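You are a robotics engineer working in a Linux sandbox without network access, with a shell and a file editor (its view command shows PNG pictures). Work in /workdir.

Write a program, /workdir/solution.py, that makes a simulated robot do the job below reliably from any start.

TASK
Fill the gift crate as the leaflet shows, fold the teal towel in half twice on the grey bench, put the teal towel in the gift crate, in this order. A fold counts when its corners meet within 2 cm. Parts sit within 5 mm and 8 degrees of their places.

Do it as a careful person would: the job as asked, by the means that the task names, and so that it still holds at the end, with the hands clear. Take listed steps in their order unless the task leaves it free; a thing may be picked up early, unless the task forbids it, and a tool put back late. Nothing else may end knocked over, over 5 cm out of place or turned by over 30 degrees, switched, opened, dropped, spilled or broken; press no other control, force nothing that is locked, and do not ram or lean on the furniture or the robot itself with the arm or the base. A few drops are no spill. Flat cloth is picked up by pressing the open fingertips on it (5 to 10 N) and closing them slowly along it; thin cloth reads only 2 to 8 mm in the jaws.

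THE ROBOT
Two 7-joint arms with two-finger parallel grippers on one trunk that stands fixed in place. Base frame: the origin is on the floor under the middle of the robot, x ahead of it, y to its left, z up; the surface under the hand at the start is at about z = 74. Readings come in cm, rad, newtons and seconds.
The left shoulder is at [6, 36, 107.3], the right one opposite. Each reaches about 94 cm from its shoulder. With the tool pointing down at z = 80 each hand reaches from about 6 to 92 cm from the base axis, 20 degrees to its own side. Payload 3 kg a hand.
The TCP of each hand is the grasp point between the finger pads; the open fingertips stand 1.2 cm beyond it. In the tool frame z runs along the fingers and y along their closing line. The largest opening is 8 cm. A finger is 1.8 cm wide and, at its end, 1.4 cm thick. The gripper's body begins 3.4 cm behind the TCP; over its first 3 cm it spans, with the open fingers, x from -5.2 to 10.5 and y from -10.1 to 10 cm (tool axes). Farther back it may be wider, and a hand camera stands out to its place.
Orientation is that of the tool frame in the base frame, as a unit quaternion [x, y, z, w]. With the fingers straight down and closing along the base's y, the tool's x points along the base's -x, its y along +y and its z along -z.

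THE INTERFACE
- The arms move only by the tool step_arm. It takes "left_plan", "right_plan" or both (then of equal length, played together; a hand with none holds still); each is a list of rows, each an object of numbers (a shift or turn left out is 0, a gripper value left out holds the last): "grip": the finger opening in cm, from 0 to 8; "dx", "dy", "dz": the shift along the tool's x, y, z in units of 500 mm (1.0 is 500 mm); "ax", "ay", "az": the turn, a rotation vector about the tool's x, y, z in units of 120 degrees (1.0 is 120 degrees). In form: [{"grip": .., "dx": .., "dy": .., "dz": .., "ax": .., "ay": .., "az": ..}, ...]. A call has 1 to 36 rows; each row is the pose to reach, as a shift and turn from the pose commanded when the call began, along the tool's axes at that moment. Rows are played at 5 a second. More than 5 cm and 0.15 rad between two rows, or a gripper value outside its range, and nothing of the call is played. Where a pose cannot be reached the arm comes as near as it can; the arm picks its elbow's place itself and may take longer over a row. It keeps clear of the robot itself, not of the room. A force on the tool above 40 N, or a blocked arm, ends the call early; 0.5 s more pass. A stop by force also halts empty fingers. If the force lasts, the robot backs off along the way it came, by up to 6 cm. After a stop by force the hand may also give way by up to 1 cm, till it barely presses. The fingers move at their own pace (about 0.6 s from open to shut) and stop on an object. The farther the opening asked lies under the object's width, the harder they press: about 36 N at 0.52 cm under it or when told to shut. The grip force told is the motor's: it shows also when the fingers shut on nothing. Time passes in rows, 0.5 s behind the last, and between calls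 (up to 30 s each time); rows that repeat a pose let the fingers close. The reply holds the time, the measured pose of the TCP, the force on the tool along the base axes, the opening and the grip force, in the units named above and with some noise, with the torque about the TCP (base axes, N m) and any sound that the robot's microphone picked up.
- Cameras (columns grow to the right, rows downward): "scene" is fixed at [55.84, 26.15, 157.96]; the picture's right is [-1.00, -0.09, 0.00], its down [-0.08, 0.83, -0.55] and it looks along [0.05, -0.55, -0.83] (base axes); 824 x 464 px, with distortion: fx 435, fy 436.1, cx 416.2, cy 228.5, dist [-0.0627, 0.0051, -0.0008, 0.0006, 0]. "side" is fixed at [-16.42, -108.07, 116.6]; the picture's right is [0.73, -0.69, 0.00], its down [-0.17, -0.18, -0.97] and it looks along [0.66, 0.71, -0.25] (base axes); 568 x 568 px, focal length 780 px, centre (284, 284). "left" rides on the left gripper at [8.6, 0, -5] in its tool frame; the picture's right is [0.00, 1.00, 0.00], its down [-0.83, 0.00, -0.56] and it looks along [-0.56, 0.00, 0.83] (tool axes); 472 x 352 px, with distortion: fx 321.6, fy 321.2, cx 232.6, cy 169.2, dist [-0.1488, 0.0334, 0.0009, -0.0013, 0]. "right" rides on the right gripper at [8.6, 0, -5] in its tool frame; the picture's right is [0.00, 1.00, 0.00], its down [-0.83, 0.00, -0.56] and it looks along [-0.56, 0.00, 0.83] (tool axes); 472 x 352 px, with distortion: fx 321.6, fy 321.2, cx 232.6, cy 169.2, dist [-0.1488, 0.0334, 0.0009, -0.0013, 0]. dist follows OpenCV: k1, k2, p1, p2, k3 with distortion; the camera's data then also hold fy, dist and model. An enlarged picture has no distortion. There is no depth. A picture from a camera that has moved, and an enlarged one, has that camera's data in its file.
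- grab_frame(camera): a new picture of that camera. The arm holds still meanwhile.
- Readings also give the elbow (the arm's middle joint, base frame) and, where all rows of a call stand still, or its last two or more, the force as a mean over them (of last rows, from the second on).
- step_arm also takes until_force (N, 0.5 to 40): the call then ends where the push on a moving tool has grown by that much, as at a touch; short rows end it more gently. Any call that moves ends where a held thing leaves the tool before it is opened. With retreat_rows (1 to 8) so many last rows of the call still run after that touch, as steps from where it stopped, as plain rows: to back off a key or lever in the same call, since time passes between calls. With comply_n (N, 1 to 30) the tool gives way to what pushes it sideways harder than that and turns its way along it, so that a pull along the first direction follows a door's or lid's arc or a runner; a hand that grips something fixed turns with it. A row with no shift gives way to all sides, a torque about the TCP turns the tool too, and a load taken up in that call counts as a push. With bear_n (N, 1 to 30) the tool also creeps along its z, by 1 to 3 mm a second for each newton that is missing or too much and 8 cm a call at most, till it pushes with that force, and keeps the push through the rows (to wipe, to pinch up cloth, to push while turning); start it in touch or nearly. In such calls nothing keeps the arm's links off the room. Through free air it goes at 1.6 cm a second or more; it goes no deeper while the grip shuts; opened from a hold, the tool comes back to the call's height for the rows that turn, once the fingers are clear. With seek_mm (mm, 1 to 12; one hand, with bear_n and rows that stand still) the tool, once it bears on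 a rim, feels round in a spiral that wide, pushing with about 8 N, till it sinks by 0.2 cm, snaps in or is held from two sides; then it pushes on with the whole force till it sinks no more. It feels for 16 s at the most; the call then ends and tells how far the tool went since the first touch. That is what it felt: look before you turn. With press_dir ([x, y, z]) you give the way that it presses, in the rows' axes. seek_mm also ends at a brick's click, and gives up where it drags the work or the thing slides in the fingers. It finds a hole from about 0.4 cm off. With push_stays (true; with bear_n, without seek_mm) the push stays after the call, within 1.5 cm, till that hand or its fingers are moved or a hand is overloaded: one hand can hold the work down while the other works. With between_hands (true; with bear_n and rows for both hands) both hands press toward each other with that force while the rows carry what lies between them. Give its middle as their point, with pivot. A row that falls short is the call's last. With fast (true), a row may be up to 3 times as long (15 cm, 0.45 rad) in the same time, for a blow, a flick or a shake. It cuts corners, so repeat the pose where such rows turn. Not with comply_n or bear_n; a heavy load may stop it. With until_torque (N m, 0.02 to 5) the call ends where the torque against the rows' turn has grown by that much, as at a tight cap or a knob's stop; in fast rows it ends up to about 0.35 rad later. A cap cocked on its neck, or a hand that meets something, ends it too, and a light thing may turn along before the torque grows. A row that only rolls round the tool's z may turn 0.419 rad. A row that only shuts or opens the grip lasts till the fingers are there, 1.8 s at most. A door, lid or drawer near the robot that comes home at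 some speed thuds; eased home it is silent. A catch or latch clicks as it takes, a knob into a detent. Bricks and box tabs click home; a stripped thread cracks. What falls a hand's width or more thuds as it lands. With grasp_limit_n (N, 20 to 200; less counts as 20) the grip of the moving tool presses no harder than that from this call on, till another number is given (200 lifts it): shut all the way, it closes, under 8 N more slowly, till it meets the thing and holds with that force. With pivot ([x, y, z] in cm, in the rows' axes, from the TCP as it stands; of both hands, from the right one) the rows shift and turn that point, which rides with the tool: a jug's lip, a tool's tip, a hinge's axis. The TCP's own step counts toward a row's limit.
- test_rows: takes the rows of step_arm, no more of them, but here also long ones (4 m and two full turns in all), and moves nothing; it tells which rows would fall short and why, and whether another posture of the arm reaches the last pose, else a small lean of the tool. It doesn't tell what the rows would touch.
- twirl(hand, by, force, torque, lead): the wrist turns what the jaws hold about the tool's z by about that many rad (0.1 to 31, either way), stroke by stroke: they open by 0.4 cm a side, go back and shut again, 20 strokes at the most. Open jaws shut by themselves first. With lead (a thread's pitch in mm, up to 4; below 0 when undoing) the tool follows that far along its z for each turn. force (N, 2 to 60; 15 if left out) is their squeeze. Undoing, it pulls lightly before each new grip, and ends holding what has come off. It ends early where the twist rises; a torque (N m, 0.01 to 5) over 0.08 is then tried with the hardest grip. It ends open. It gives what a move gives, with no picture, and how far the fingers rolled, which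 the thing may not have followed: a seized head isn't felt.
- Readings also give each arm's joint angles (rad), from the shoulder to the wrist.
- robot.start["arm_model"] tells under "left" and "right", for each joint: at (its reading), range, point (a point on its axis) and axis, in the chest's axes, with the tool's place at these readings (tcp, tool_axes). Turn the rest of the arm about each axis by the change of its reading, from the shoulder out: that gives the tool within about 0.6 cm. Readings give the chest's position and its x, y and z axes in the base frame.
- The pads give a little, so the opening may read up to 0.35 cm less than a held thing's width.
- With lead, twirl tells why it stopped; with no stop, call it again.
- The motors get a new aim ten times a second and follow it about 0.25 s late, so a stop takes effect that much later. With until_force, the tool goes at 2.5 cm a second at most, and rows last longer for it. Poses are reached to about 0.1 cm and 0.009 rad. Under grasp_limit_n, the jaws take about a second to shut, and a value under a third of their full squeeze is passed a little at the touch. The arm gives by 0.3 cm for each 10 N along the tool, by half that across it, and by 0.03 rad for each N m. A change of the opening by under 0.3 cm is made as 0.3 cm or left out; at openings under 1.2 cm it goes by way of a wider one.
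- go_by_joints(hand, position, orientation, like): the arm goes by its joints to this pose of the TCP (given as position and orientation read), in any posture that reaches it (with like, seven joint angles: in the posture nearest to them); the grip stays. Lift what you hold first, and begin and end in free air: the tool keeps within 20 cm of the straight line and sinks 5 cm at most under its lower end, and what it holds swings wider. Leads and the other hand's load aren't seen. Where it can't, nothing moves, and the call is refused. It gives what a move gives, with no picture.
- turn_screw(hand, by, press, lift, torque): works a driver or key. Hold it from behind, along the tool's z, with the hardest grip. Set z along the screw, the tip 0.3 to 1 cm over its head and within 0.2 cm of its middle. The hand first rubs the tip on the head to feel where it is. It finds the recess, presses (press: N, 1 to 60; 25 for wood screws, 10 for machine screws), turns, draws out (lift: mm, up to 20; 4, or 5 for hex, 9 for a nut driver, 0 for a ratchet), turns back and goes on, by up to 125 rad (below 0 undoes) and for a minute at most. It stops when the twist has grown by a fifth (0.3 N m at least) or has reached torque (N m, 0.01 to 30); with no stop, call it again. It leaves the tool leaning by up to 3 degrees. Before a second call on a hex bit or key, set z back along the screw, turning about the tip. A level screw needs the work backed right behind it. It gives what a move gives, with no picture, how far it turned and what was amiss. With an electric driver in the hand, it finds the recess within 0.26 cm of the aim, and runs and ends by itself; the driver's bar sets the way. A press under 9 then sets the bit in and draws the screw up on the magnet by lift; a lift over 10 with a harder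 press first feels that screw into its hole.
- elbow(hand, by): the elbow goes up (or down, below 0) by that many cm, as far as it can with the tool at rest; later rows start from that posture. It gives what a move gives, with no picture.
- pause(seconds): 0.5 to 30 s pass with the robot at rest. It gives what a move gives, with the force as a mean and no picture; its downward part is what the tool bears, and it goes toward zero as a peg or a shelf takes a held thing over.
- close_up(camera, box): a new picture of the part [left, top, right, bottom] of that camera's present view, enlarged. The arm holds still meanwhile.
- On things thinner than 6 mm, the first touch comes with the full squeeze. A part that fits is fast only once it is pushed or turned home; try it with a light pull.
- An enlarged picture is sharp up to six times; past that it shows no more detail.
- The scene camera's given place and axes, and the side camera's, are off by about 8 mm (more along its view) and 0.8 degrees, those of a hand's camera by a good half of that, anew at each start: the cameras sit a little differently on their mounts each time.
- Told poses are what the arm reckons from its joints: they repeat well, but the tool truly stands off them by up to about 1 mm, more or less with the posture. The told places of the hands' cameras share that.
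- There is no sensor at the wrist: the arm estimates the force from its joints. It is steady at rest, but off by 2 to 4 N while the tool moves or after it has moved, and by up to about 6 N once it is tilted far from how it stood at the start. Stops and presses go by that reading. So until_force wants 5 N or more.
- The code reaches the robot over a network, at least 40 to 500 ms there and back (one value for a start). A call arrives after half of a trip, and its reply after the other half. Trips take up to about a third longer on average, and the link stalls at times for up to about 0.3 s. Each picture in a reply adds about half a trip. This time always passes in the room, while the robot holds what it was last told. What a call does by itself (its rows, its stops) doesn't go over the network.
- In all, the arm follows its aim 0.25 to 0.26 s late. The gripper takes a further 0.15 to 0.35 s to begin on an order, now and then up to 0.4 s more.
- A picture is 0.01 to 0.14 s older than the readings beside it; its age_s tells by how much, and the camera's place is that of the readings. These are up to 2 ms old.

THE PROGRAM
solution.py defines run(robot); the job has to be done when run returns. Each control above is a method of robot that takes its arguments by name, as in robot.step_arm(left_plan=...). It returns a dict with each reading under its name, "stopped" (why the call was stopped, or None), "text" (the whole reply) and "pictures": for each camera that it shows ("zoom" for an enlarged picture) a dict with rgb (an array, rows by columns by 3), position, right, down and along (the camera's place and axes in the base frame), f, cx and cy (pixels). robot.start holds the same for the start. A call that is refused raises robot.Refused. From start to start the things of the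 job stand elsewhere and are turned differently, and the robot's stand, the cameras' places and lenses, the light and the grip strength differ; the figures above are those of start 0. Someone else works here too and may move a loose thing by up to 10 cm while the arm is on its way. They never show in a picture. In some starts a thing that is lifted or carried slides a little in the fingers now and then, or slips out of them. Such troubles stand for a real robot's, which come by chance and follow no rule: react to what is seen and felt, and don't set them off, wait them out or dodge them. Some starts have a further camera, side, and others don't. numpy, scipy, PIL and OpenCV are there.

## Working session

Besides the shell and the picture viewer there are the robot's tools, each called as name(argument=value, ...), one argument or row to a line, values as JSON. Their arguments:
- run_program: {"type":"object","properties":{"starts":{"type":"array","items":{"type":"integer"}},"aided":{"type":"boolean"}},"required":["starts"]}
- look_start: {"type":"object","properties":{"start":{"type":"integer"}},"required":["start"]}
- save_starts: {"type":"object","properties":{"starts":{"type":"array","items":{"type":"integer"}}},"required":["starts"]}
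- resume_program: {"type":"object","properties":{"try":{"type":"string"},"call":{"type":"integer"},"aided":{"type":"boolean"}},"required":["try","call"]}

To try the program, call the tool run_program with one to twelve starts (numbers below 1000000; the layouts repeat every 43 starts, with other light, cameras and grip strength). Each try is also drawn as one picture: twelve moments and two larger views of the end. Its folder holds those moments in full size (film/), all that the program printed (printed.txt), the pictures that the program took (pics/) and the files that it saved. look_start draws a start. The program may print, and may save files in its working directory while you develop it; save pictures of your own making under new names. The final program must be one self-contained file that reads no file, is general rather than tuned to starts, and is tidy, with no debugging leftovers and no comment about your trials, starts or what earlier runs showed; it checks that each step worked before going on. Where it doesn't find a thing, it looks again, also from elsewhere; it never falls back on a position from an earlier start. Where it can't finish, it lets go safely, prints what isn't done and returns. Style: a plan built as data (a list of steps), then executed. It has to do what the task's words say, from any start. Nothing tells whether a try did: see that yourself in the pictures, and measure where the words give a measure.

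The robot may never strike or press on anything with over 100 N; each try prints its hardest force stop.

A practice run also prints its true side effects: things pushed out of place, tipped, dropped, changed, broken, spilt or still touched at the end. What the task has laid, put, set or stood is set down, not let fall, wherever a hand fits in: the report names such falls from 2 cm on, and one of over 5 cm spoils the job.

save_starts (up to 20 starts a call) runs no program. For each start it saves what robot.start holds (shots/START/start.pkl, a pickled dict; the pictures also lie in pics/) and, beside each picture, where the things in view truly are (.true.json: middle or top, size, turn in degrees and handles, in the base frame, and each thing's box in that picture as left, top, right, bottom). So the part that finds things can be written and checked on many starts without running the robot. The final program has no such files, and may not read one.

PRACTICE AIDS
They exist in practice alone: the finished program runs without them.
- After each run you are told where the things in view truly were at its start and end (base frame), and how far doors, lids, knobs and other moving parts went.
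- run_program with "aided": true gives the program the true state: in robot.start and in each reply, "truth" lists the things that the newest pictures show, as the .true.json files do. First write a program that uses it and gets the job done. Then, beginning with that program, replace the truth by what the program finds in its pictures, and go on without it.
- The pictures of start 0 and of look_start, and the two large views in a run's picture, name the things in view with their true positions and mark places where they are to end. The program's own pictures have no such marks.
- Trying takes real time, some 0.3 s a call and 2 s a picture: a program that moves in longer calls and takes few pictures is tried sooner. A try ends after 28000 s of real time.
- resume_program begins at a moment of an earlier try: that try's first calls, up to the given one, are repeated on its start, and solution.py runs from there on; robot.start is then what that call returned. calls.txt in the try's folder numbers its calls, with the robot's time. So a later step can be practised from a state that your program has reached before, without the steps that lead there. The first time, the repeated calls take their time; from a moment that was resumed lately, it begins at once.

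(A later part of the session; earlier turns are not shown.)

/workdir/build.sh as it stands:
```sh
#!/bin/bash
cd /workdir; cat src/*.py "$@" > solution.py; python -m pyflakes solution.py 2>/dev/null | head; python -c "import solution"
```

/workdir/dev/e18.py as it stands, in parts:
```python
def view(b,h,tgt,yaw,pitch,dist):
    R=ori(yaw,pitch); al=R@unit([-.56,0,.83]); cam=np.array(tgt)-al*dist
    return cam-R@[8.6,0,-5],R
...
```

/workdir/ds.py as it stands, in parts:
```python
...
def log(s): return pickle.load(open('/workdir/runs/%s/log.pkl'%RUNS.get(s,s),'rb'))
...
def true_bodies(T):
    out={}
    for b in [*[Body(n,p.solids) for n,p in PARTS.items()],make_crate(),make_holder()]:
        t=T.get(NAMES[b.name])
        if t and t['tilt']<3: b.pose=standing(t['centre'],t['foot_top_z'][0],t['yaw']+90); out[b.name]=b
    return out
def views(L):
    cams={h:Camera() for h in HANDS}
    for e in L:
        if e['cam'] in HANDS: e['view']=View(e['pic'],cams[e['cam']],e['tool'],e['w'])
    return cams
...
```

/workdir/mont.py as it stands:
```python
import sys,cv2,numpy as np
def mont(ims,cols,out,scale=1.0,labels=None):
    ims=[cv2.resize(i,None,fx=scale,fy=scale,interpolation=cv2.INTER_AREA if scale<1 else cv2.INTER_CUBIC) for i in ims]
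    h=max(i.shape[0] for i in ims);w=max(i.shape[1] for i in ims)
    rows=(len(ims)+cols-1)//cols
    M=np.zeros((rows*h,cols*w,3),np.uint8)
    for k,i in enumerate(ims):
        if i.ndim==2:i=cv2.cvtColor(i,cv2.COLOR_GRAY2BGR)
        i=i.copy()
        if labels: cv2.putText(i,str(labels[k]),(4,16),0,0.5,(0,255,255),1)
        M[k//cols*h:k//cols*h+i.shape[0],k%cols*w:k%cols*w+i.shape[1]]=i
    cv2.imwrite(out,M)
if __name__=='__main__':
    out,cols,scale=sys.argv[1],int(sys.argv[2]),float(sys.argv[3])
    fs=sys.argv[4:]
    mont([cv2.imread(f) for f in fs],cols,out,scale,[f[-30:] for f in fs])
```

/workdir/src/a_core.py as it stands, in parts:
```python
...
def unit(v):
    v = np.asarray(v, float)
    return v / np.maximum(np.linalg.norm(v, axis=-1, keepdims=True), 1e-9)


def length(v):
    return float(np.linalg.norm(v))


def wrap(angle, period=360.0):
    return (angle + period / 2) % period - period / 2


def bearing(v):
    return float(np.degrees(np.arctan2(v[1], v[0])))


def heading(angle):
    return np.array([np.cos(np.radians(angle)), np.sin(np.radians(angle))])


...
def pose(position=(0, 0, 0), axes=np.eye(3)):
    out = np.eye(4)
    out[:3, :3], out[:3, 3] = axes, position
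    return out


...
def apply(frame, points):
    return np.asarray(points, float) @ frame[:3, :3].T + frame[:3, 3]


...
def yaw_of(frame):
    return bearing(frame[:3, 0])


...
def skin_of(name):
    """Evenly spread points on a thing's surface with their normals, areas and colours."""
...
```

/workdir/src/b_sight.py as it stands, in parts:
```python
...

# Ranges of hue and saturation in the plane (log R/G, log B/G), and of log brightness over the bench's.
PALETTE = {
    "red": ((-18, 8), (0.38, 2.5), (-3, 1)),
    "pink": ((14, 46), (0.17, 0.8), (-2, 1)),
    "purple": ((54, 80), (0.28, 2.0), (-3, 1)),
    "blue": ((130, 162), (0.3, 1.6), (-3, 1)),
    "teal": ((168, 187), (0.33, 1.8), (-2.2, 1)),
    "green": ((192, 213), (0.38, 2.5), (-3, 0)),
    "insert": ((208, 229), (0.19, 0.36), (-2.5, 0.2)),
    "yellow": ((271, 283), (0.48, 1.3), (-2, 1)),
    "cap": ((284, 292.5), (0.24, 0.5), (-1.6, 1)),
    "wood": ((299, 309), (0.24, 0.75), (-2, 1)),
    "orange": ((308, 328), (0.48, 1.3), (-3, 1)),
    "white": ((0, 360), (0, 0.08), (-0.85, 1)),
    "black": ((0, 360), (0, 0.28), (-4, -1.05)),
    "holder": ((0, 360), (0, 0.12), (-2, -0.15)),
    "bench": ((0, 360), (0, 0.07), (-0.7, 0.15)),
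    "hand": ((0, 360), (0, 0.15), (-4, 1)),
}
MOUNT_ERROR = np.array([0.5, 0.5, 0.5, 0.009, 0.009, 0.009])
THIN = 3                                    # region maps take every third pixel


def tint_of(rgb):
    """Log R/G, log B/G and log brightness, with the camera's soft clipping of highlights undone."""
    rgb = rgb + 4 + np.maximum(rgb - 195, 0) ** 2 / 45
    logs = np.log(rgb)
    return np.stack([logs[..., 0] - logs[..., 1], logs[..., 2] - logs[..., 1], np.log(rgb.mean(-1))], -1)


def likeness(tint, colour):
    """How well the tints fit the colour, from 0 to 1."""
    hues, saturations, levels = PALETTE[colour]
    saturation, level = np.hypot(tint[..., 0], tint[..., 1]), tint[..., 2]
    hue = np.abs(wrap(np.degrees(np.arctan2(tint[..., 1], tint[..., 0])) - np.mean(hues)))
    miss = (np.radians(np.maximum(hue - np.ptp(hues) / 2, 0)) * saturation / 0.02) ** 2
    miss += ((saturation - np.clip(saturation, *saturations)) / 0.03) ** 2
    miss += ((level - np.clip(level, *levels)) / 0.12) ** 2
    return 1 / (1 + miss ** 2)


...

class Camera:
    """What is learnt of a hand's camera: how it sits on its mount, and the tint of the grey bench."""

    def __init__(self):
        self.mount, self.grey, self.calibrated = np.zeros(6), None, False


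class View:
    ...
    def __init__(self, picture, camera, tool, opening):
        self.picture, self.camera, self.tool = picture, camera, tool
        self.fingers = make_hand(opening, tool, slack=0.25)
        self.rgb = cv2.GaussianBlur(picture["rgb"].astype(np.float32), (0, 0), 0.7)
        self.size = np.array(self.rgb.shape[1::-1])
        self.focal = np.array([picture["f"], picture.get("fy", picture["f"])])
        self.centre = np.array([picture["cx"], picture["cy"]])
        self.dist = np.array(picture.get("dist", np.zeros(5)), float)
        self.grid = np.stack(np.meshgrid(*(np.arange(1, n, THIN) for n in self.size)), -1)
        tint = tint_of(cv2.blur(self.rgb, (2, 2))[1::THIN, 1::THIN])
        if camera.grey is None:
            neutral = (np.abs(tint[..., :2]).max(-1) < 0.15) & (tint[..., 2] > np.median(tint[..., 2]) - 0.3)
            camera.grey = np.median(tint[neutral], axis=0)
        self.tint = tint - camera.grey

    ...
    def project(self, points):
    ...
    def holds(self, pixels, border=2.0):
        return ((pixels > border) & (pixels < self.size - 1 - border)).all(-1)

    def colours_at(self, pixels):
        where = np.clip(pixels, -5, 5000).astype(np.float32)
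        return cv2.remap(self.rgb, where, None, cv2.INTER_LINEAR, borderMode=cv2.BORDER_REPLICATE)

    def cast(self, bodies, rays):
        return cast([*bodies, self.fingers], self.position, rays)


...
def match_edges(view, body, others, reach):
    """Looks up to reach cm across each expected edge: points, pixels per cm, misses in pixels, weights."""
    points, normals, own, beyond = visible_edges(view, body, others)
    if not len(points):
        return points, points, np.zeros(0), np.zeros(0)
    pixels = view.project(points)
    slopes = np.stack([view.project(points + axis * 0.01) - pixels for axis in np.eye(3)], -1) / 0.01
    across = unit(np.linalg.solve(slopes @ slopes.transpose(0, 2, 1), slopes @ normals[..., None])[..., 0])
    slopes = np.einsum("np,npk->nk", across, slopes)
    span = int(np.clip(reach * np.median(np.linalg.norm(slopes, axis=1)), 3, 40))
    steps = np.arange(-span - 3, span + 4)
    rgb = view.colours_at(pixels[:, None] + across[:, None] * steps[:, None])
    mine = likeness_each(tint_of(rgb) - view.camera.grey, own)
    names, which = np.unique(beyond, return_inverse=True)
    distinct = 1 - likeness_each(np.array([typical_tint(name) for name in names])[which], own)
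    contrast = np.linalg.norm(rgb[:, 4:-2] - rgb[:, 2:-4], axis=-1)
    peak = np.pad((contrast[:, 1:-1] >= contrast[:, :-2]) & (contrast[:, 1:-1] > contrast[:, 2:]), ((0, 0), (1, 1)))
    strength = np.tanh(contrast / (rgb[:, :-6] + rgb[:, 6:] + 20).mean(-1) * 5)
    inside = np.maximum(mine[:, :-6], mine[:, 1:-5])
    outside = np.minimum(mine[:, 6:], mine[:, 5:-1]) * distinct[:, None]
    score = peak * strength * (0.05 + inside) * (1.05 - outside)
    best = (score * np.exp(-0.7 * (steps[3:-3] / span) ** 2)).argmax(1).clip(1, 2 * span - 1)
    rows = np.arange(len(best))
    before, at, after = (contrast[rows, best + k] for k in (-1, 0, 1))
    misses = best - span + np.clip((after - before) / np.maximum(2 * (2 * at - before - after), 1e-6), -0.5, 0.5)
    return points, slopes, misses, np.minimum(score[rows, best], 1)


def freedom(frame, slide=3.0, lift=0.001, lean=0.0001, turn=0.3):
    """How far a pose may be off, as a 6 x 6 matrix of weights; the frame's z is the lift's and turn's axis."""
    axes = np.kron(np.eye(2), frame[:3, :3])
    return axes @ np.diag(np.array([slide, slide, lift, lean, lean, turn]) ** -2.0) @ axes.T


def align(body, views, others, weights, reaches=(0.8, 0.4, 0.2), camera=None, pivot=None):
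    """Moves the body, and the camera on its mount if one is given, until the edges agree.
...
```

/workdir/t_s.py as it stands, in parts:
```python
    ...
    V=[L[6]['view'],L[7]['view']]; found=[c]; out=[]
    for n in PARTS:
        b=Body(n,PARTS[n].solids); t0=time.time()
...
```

View /workdir/v/a.png

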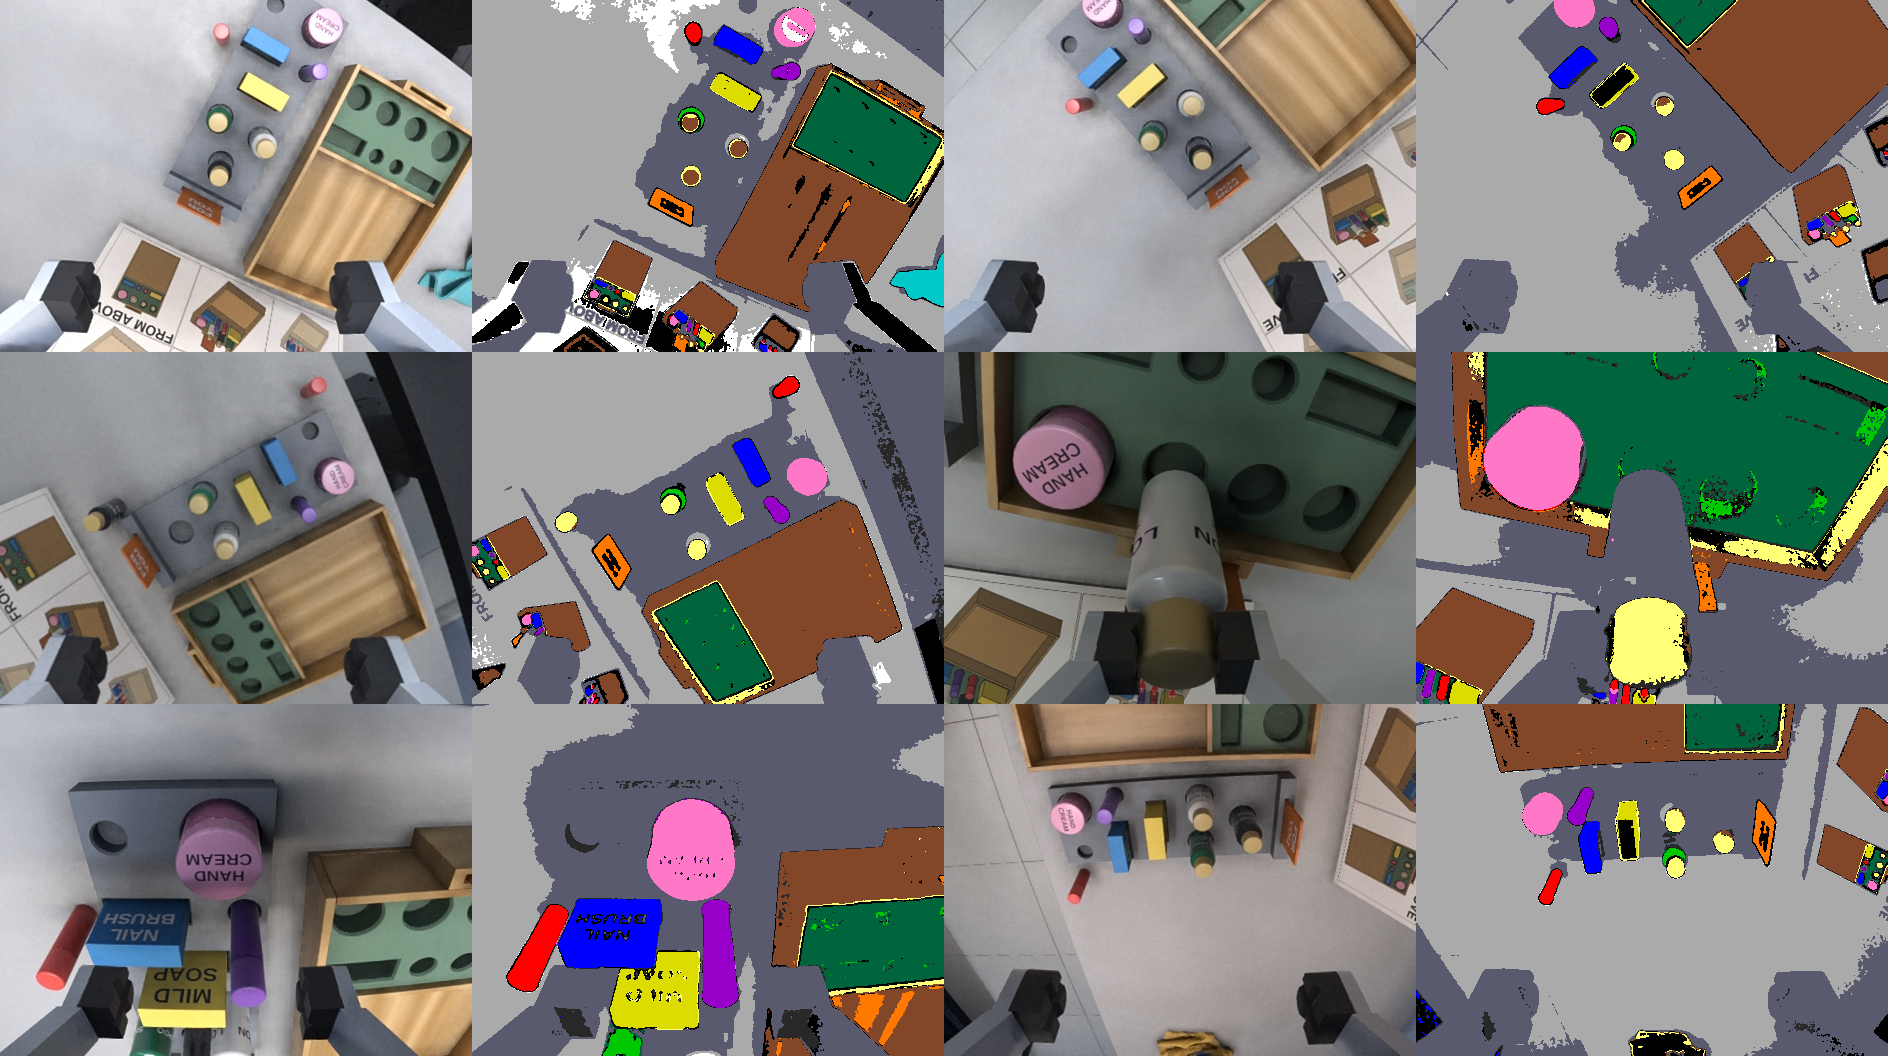

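```bash
cd /workdir && cat > col2.py <<'E'
from ds import *
np.set_printoptions(suppress=True,precision=2,linewidth=170)
for s in (23,36,0,33,3,17):
    L=log(s); cams=views(L); E=[e for e in L if e['tag']=='cal']; h=E[0]['cam']; B=true_bodies(L[7]['T']); c=B['gift crate']
    align(c,[e['view'] for e in E],[],freedom(c.pose),(2,1,.5,.25,.25),cams[h])
    for i in (6,7):
        v=L[i]['view']; o=[]
        for n in ('lotion bottle','soap carton','hand cream jar','lip balm'):
            b=B[n]; p=v.project(apply(b.pose,[[1.6*(n[0]=='h'),0,b.height]]))[None]; rgb=v.colours_at(p)[0,0]; t=np.log(rgb+4); u=np.array([t[0]-t[1],t[2]-t[1]])-v.camera.grey[:2]
            o.append('%s %s h%d s%.2f'%(n[:3],rgb.astype(int),bearing(u)%360,length(u)))
        for n in ('lotion bottle','body wash bottle','shampoo bottle'):
            b=B[n]; P,N,A,C=skin_of(n); P=apply(b.pose,P[C!='cap']*[.9,.9,1]); d,col,ow=v.cast([b]+[x for x in B.values() if x is not b],unit(P-v.position)); m=(ow==0)&(col!='cap')
            t=tint_of(v.colours_at(v.project(P[m])[None])[0])-v.camera.grey; o.append('%s L%s s%.2f'%(n[:3],np.percentile(t[:,2],[15,50,85]).round(1),np.median(np.hypot(t[:,0],t[:,1]))))
        print(s,' '.join(o))
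E
python col2.py
```

```text
23 lot [237 212 166] h291 s0.29 soa [254 254 149] h270 s0.55 han [254 254 253] h275 s0.03 lip [254 209 216] h1 s0.19 lot L[-0.6 -0.2  0.1] s0.02 bod L[-1.3 -1.  -0.7] s0.06 sha L[-1.  -0.8 -0.6] s0.37
23 lot [210 190 152] h291 s0.27 soa [250 230 132] h278 s0.58 han [254 236 254] h28 s0.09 lip [252 156 162] h0 s0.47 lot L[-0.4 -0.2 -0. ] s0.03 bod L[-1.5 -1.1 -0.9] s0.07 sha L[-1.1 -0.9 -0.7] s0.33
36 lot [201 176 125] h290 s0.35 soa [221 195  97] h279 s0.68 han [254 211 235] h31 s0.20 lip [129 132 136] h128 s0.04 lot L[-0.6 -0.2  0.2] s0.02 bod L[-1.3 -1.  -0.7] s0.07 sha L[-0.9 -0.8 -0.6] s0.47
36 lot [192 171 124] h289 s0.33 soa [219 192  98] h280 s0.66 han [254 207 229] h28 s0.22 lip [239 126 126] h0 s0.62 lot L[-0.3 -0.   0.1] s0.02 bod L[-1.4 -1.  -0.7] s0.06 sha L[-1.  -0.8 -0.7] s0.28
0 lot [177 153 102] h287 s0.38 soa [223 192  92] h279 s0.70 han [254 195 213] h25 s0.25 lip [222 112 105] h356 s0.64 lot L[-0.4 -0.2  0.1] s0.02 bod L[-1.3 -1.  -0.7] s0.07 sha L[-0.9 -0.7 -0.6] s0.26
0 lot [173 147 100] h288 s0.38 soa [202 175  84] h278 s0.69 han [244 188 205] h24 s0.25 lip [211 111 105] h356 s0.59 lot L[-0.5 -0.2  0. ] s0.02 bod L[-1.4 -1.2 -0.8] s0.05 sha L[-1.  -0.9 -0.7] s0.18
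33 lot [188 154 100] h290 s0.43 soa [199 162  72] h281 s0.78 han [194 134 158] h27 s0.36 lip [211  94  89] h356 s0.74 lot L[-0.7 -0.4 -0. ] s0.04 bod L[-1.6 -1.4 -0.7] s0.05 sha L[-1.3 -1.  -0.8] s0.24
33 lot [185 158 112] h289 s0.34 soa [223 190  90] h279 s0.72 han [250 184 212] h29 s0.30 lip [247 116 116] h0 s0.70 lot L[-0.8 -0.5 -0.2] s0.03 bod L[-1.6 -1.2 -1. ] s0.05 sha L[-1.3 -1.1 -0.8] s0.17
3 lot [172 153 109] h289 s0.36 soa [188 167  83] h279 s0.69 han [225 177 202] h25 s0.26 lip [224 142 144] h359 s0.44 lot L[-0.6 -0.3  0.2] s0.02 bod L[-1.4 -0.9 -0.7] s0.07 sha L[-0.9 -0.6 -0.5] s0.27
3 lot [172 153 111] h290 s0.34 soa [187 167  84] h279 s0.68 han [233 186 212] h26 s0.24 lip [217 126 126] h359 s0.53 lot L[-0.5 -0.2  0.2] s0.02 bod L[-1.3 -1.  -0.7] s0.06 sha L[-0.9 -0.7 -0.6] s0.32
17 lot [130 117  82] h290 s0.40 soa [169 155  76] h279 s0.73 han [183 149 173] h24 s0.27 lip [182 110 109] h356 s0.54 lot L[-0.8 -0.4 -0.1] s0.03 bod L[-1.5 -1.2 -0.8] s0.07 sha L[-1.  -0.9 -0.6] s0.25
17 lot [123 109  77] h293 s0.40 soa [159 148  73] h279 s0.72 han [180 145 168] h24 s0.28 lip [163  82  82] h357 s0.71 lot L[-0.6 -0.3 -0.1] s0.02 bod L[-1.6 -1.3 -1. ] s0.06 sha L[-1.2 -1.  -0.7] s0.20
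```

```bash
cd /workdir && python - <<'E'
s=open('src/b_sight.py').read()
a=s.index("# Ranges of hue"); b=s.index("class Camera")
s=s[:a]+'''# Ranges of hue and saturation in the plane (log R/G, log B/G), and of log brightness over the bench's.
PALETTE = {
    "red": ((-18, 8), (0.36, 2.5), (-3, 1)),
    "pink": ((14, 46), (0.17, 0.8), (-3, 1)),
    "purple": ((54, 80), (0.28, 2.0), (-3, 1)),
    "blue": ((130, 162), (0.3, 1.6), (-3, 1)),
    "teal": ((168, 187), (0.33, 1.8), (-3, 1)),
    "green": ((186, 218), (0.17, 2.5), (-3, -0.3)),
    "insert": ((208, 229), (0.19, 0.38), (-3, 0.2)),
    "yellow": ((271, 283), (0.5, 1.3), (-3, 1)),
    "cap": ((283, 293), (0.24, 0.5), (-3, 1)),
    "wood": ((299, 309), (0.24, 0.75), (-3, 1)),
    "orange": ((308, 328), (0.48, 1.3), (-3, 1)),
    "white": ((0, 360), (0, 0.07), (-0.5, 1)),
    "black": ((0, 360), (0, 0.12), (-4, -0.95)),
    "holder": ((0, 360), (0, 0.12), (-0.8, -0.2)),
    "bench": ((0, 360), (0, 0.07), (-0.5, 0.1)),
    "hand": ((0, 360), (0, 0.15), (-4, 1)),
}
MOUNT_ERROR = np.array([0.5, 0.5, 0.5, 0.009, 0.009, 0.009])
THIN = 3                                    # region maps take every third pixel


def tint_of(rgb):
    """Log R/G, log B/G, log brightness, and whether the pixel is burnt out."""
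    red, green, blue = np.moveaxis(np.log(rgb + 4), -1, 0)
    return np.stack([red - green, blue - green, np.log(rgb.mean(-1) + 4), rgb.max(-1) > 249], -1)


def likeness(tint, colour, by_brightness=True):
    """How well the tints fit the colour, from 0 to 1."""
    hues, (dull, vivid), levels = PALETTE[colour]
    u, v, level, burnt = np.moveaxis(tint, -1, 0)
    saturation = np.hypot(u, v)
    hue = np.abs(wrap(np.degrees(np.arctan2(v, u)) - np.mean(hues))) - np.ptp(hues) / 2 - 5 * burnt
    miss = (np.radians(np.maximum(hue, 0)) * saturation / 0.02) ** 2
    miss += ((saturation - np.clip(saturation, dull * (1 - 0.6 * burnt), vivid)) / 0.03) ** 2
    miss += ((level - np.clip(level, *levels)) / 0.25 * by_brightness) ** 2
    return np.maximum(1 / (1 + miss ** 2), 0.38 * burnt * (saturation < 0.1))


def likeness_each(tint, colours, by_brightness=True):
    out = np.zeros(tint.shape[:-1])
    for colour in np.unique(colours):
        out[colours == colour] = likeness(tint[colours == colour], colour, by_brightness)
    return out


def typical_tint(colour):
    hues, saturations, _ = PALETTE[colour]
    return np.r_[heading(np.mean(hues)) * 1.3 * saturations[0], 0, 0]


'''+s[b:]
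s=s.replace("mine = likeness_each(tint_of(rgb) - view.camera.grey, own)","mine = likeness_each(tint_of(rgb) - view.camera.grey, own, False)")
s=s.replace("for name in names])[which], own)","for name in names])[which], own, False)")
s=s.replace("camera.grey = np.median(tint[neutral], axis=0)","camera.grey = np.median(tint[neutral], axis=0) * (1, 1, 1, 0)")
open('src/b_sight.py','w').write(s)
E
sed -i 's/for n in PARTS:/for n in sorted(PARTS,key=lambda n:{"lotion bottle":2,"body wash bottle":1}.get(n,0)):/' t_s.py
./build.sh;  python t_s.py | grep -v crate
```

```text
    gift 17 0.4>0.1,-0.1 q0.6 | hand 36 0.4>0.1,-0.0 q0.8 | sham 18 0.5>0.1,-0.0 q0.7 | nail 28 0.4>0.3,0.0 q0.5 | lip  7 0.1>0.1,0.4 q0.7 | scen 11 0.3>0.2,-0.4 q0.7 | soap 30 0.6>0.2,-0.0 q0.8 | body 24 0.2>0.1,-0.0 q0.8 | loti 13 0.5>0.2,-0.1 q0.8 0.2s
    gift 21 0.7>0.2,-0.5 q0.6 | hand 35 0.0>0.1,-0.1 q0.8 | sham 21 0.4>0.2,-0.1 q0.8 | nail 21 0.2>0.1,0.2 q0.8 | lip  9 0.2>0.1,0.4 q0.9 | scen 12 0.2>0.2,0.1 q0.8 | soap 37 0.5>0.1,-0.0 q0.8 | body 29 0.4>0.2,-0.1 q0.8 | loti 11 0.4>0.1,-0.1 q0.9 0.2s
    gift 24 0.9>0.3,-0.4 q0.6 | hand 35 0.3>0.2,-0.1 q0.9 | sham 20 0.4>0.3,-0.1 q0.8 | nail 30 0.5>0.2,0.3 q0.9 | lip  9 0.4>0.2,0.0 q0.8 | scen 10 0.2>0.3,-0.1 q0.8 | soap 35 0.3>0.3,-0.0 q0.7 | body 32 0.5>0.3,-0.1 q0.8 | loti 12 0.3>0.2,-0.1 q0.9 0.2s
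    gift 19 0.8>0.2,-0.4 q0.6 | hand 18 0.1>0.2,-0.0 q0.9 | sham 19 0.5>0.2,-0.3 q0.7 | nail 26 0.3>0.1,-0.0 q1.0 | lip  9 0.1>0.1,-0.1 q0.6 | scen 11 0.1>0.3,0.0 q0.7 | soap 30 0.6>0.1,-0.1 q0.9 | body 26 0.2>0.2,-0.1 q0.8 | loti 13 0.4>0.1,-0.1 q0.9 0.2s
    gift 17 0.6>0.1,-0.1 q0.6 | hand 36 0.2>0.1,-0.0 q0.9 | sham 18 0.3>0.1,-0.1 q0.7 | nail 27 0.3>0.1,-0.0 q0.7 | lip  6 0.2>0.2,0.4 q1.0 | scen 11 0.2>0.1,0.0 q0.7 | soap 31 0.6>0.2,-0.1 q0.9 | body 27 0.4>0.2,-0.1 q0.8 | loti 9 0.3>0.1,0.3 q0.7 0.2s
    gift 12 0.6>0.9,0.0 q0.4 | hand 19 0.1>0.1,-0.4 q0.8 | sham 17 0.2>0.1,-0.0 q0.7 | nail 29 0.2>0.1,0.0 q0.7 | lip  8 0.4>0.2,0.3 q0.9 | scen 10 0.3>0.1,-0.0 q0.6 | soap 30 0.2>0.1,-0.1 q0.7 | body 23 0.2>0.1,-0.1 q0.8 | loti 12 0.5>0.2,-0.1 q0.8 0.2s
    gift 18 0.6>0.1,-0.1 q0.6 | hand 33 0.0>0.1,-0.1 q0.9 | sham 20 0.4>0.1,-0.1 q0.8 | nail 26 0.4>0.2,-0.0 q0.8 | lip  10 0.2>0.2,0.3 q1.0 | scen 12 0.1>0.2,0.0 q0.7 | soap 32 0.4>0.1,-0.0 q0.8 | body 20 0.4>0.1,-0.1 q0.8 | loti 12 0.3>0.1,-0.1 q0.9 0.2s
    gift 13 0.5>0.3,-0.4 q0.5 | hand 33 0.4>0.2,-0.0 q0.8 | sham 18 0.4>0.2,-0.1 q0.7 | nail 26 0.3>0.1,-0.0 q0.8 | lip  11 0.2>0.2,-0.0 q1.0 | scen 14 0.2>0.2,-0.0 q0.8 | soap 34 0.5>0.2,-0.0 q0.8 | body 25 0.5>0.2,-0.0 q0.7 | loti 9 0.5>0.1,0.0 q0.9 0.2s
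    gift 16 0.4>0.1,-0.4 q0.6 | hand 36 0.3>0.1,-0.0 q0.8 | sham 18 0.2>0.1,-0.4 q0.6 | nail 26 0.3>0.1,0.3 q0.9 | lip  5 0.0>0.1,0.4 q1.0 | scen 11 0.2>0.2,-0.0 q0.6 | soap 29 0.4>0.2,-0.0 q0.8 | body 24 0.1>0.1,-0.0 q0.8 | loti 12 0.2>0.1,-0.1 q0.8 0.2s
    gift 23 0.9>1.3,-0.4 q0.4 | hand 35 0.3>0.1,-0.1 q0.9 | sham 21 0.2>0.1,-0.1 q0.8 | nail 29 0.2>0.2,0.4 q0.8 | lip  10 0.3>0.1,-0.3 q0.8 | scen 10 0.1>0.2,-0.1 q0.7 | soap 35 0.3>0.2,0.0 q0.9 | body 32 0.5>0.0,-0.1 q0.8 | loti 12 0.3>0.1,-0.1 q0.9 0.2s
```

```bash
cd /workdir && cat > t_f.py <<'E'
from ds import *
ims=[];lab=[]
best={}
for s in (11,23,36,0,42,33):
    L=log(s); cams=views(L); E=[e for e in L if e['tag']=='cal']; h=E[0]['cam']; B=true_bodies(L[7]['T']); c=B['gift crate']
    align(c,[e['view'] for e in E],[],freedom(c.pose),(2,1,.5,.25,.25),cams[h])
    for e in L:
        if e['cam']!=h or e['tag'].startswith('overz'): continue
        v=e['view']; B=true_bodies(e['T'])
        for n in ('gift card','soap carton','nail brush carton','hand cream jar','lip balm','scent roller'):
            if n not in B: continue
            b=B[n]
            for side in (-1,1):
                Y,Z=np.meshgrid(np.linspace(-1,1,24),np.linspace(1,0,24))
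                def pts(Y,Z):
                    if b.round:
                        a=np.radians(bearing(v.position-b.middle)-yaw_of(b.pose))+Y*.9; return apply(b.pose,np.dstack([np.cos(a)*b.half[0],np.sin(a)*b.half[0],Z*b.height]))
                    return apply(b.pose,np.dstack([Y*0+side*b.half[0],Y*b.half[1]*side,Z*b.height]))
                P=pts(Y,Z).reshape(-1,3); d=np.linalg.norm(P-v.position,axis=1); dep,col,ow=v.cast([b]+[o for o in B.values() if o is not b],unit(P-v.position))
                ok=(np.abs(dep-d)<.1)&v.holds(v.project(P)); u=v.project(pts(Y,Z)); area=abs(cv2.contourArea(u[[0,0,-1,-1],[0,-1,-1,0]].astype(np.float32)))
                sc=ok.mean()**3*np.sqrt(area); k=(n,side if not b.round else s%2)
                if sc>best.get(k,(0,))[0]:
                    t=b.pose.copy(); align(b,[v],[o for o in B.values() if o is not b],freedom(t))
                    Y,Z=np.meshgrid(np.linspace(-1,1,int(b.half[1]*80)),np.linspace(1,0,int(b.height*40)))
                    best[k]=(sc,np.clip(v.colours_at(v.project(pts(Y,Z)))[...,::-1]*1.5,0,255).astype(np.uint8),s)
K=sorted(best); mont([best[k][1] for k in K],6,'v/a.png',1,['%s %d'%(k[1],best[k][2]) for k in K])
pickle.dump(best,open('v/faces.pkl','wb'))
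E
python t_f.py
```

```text
(no output)
```

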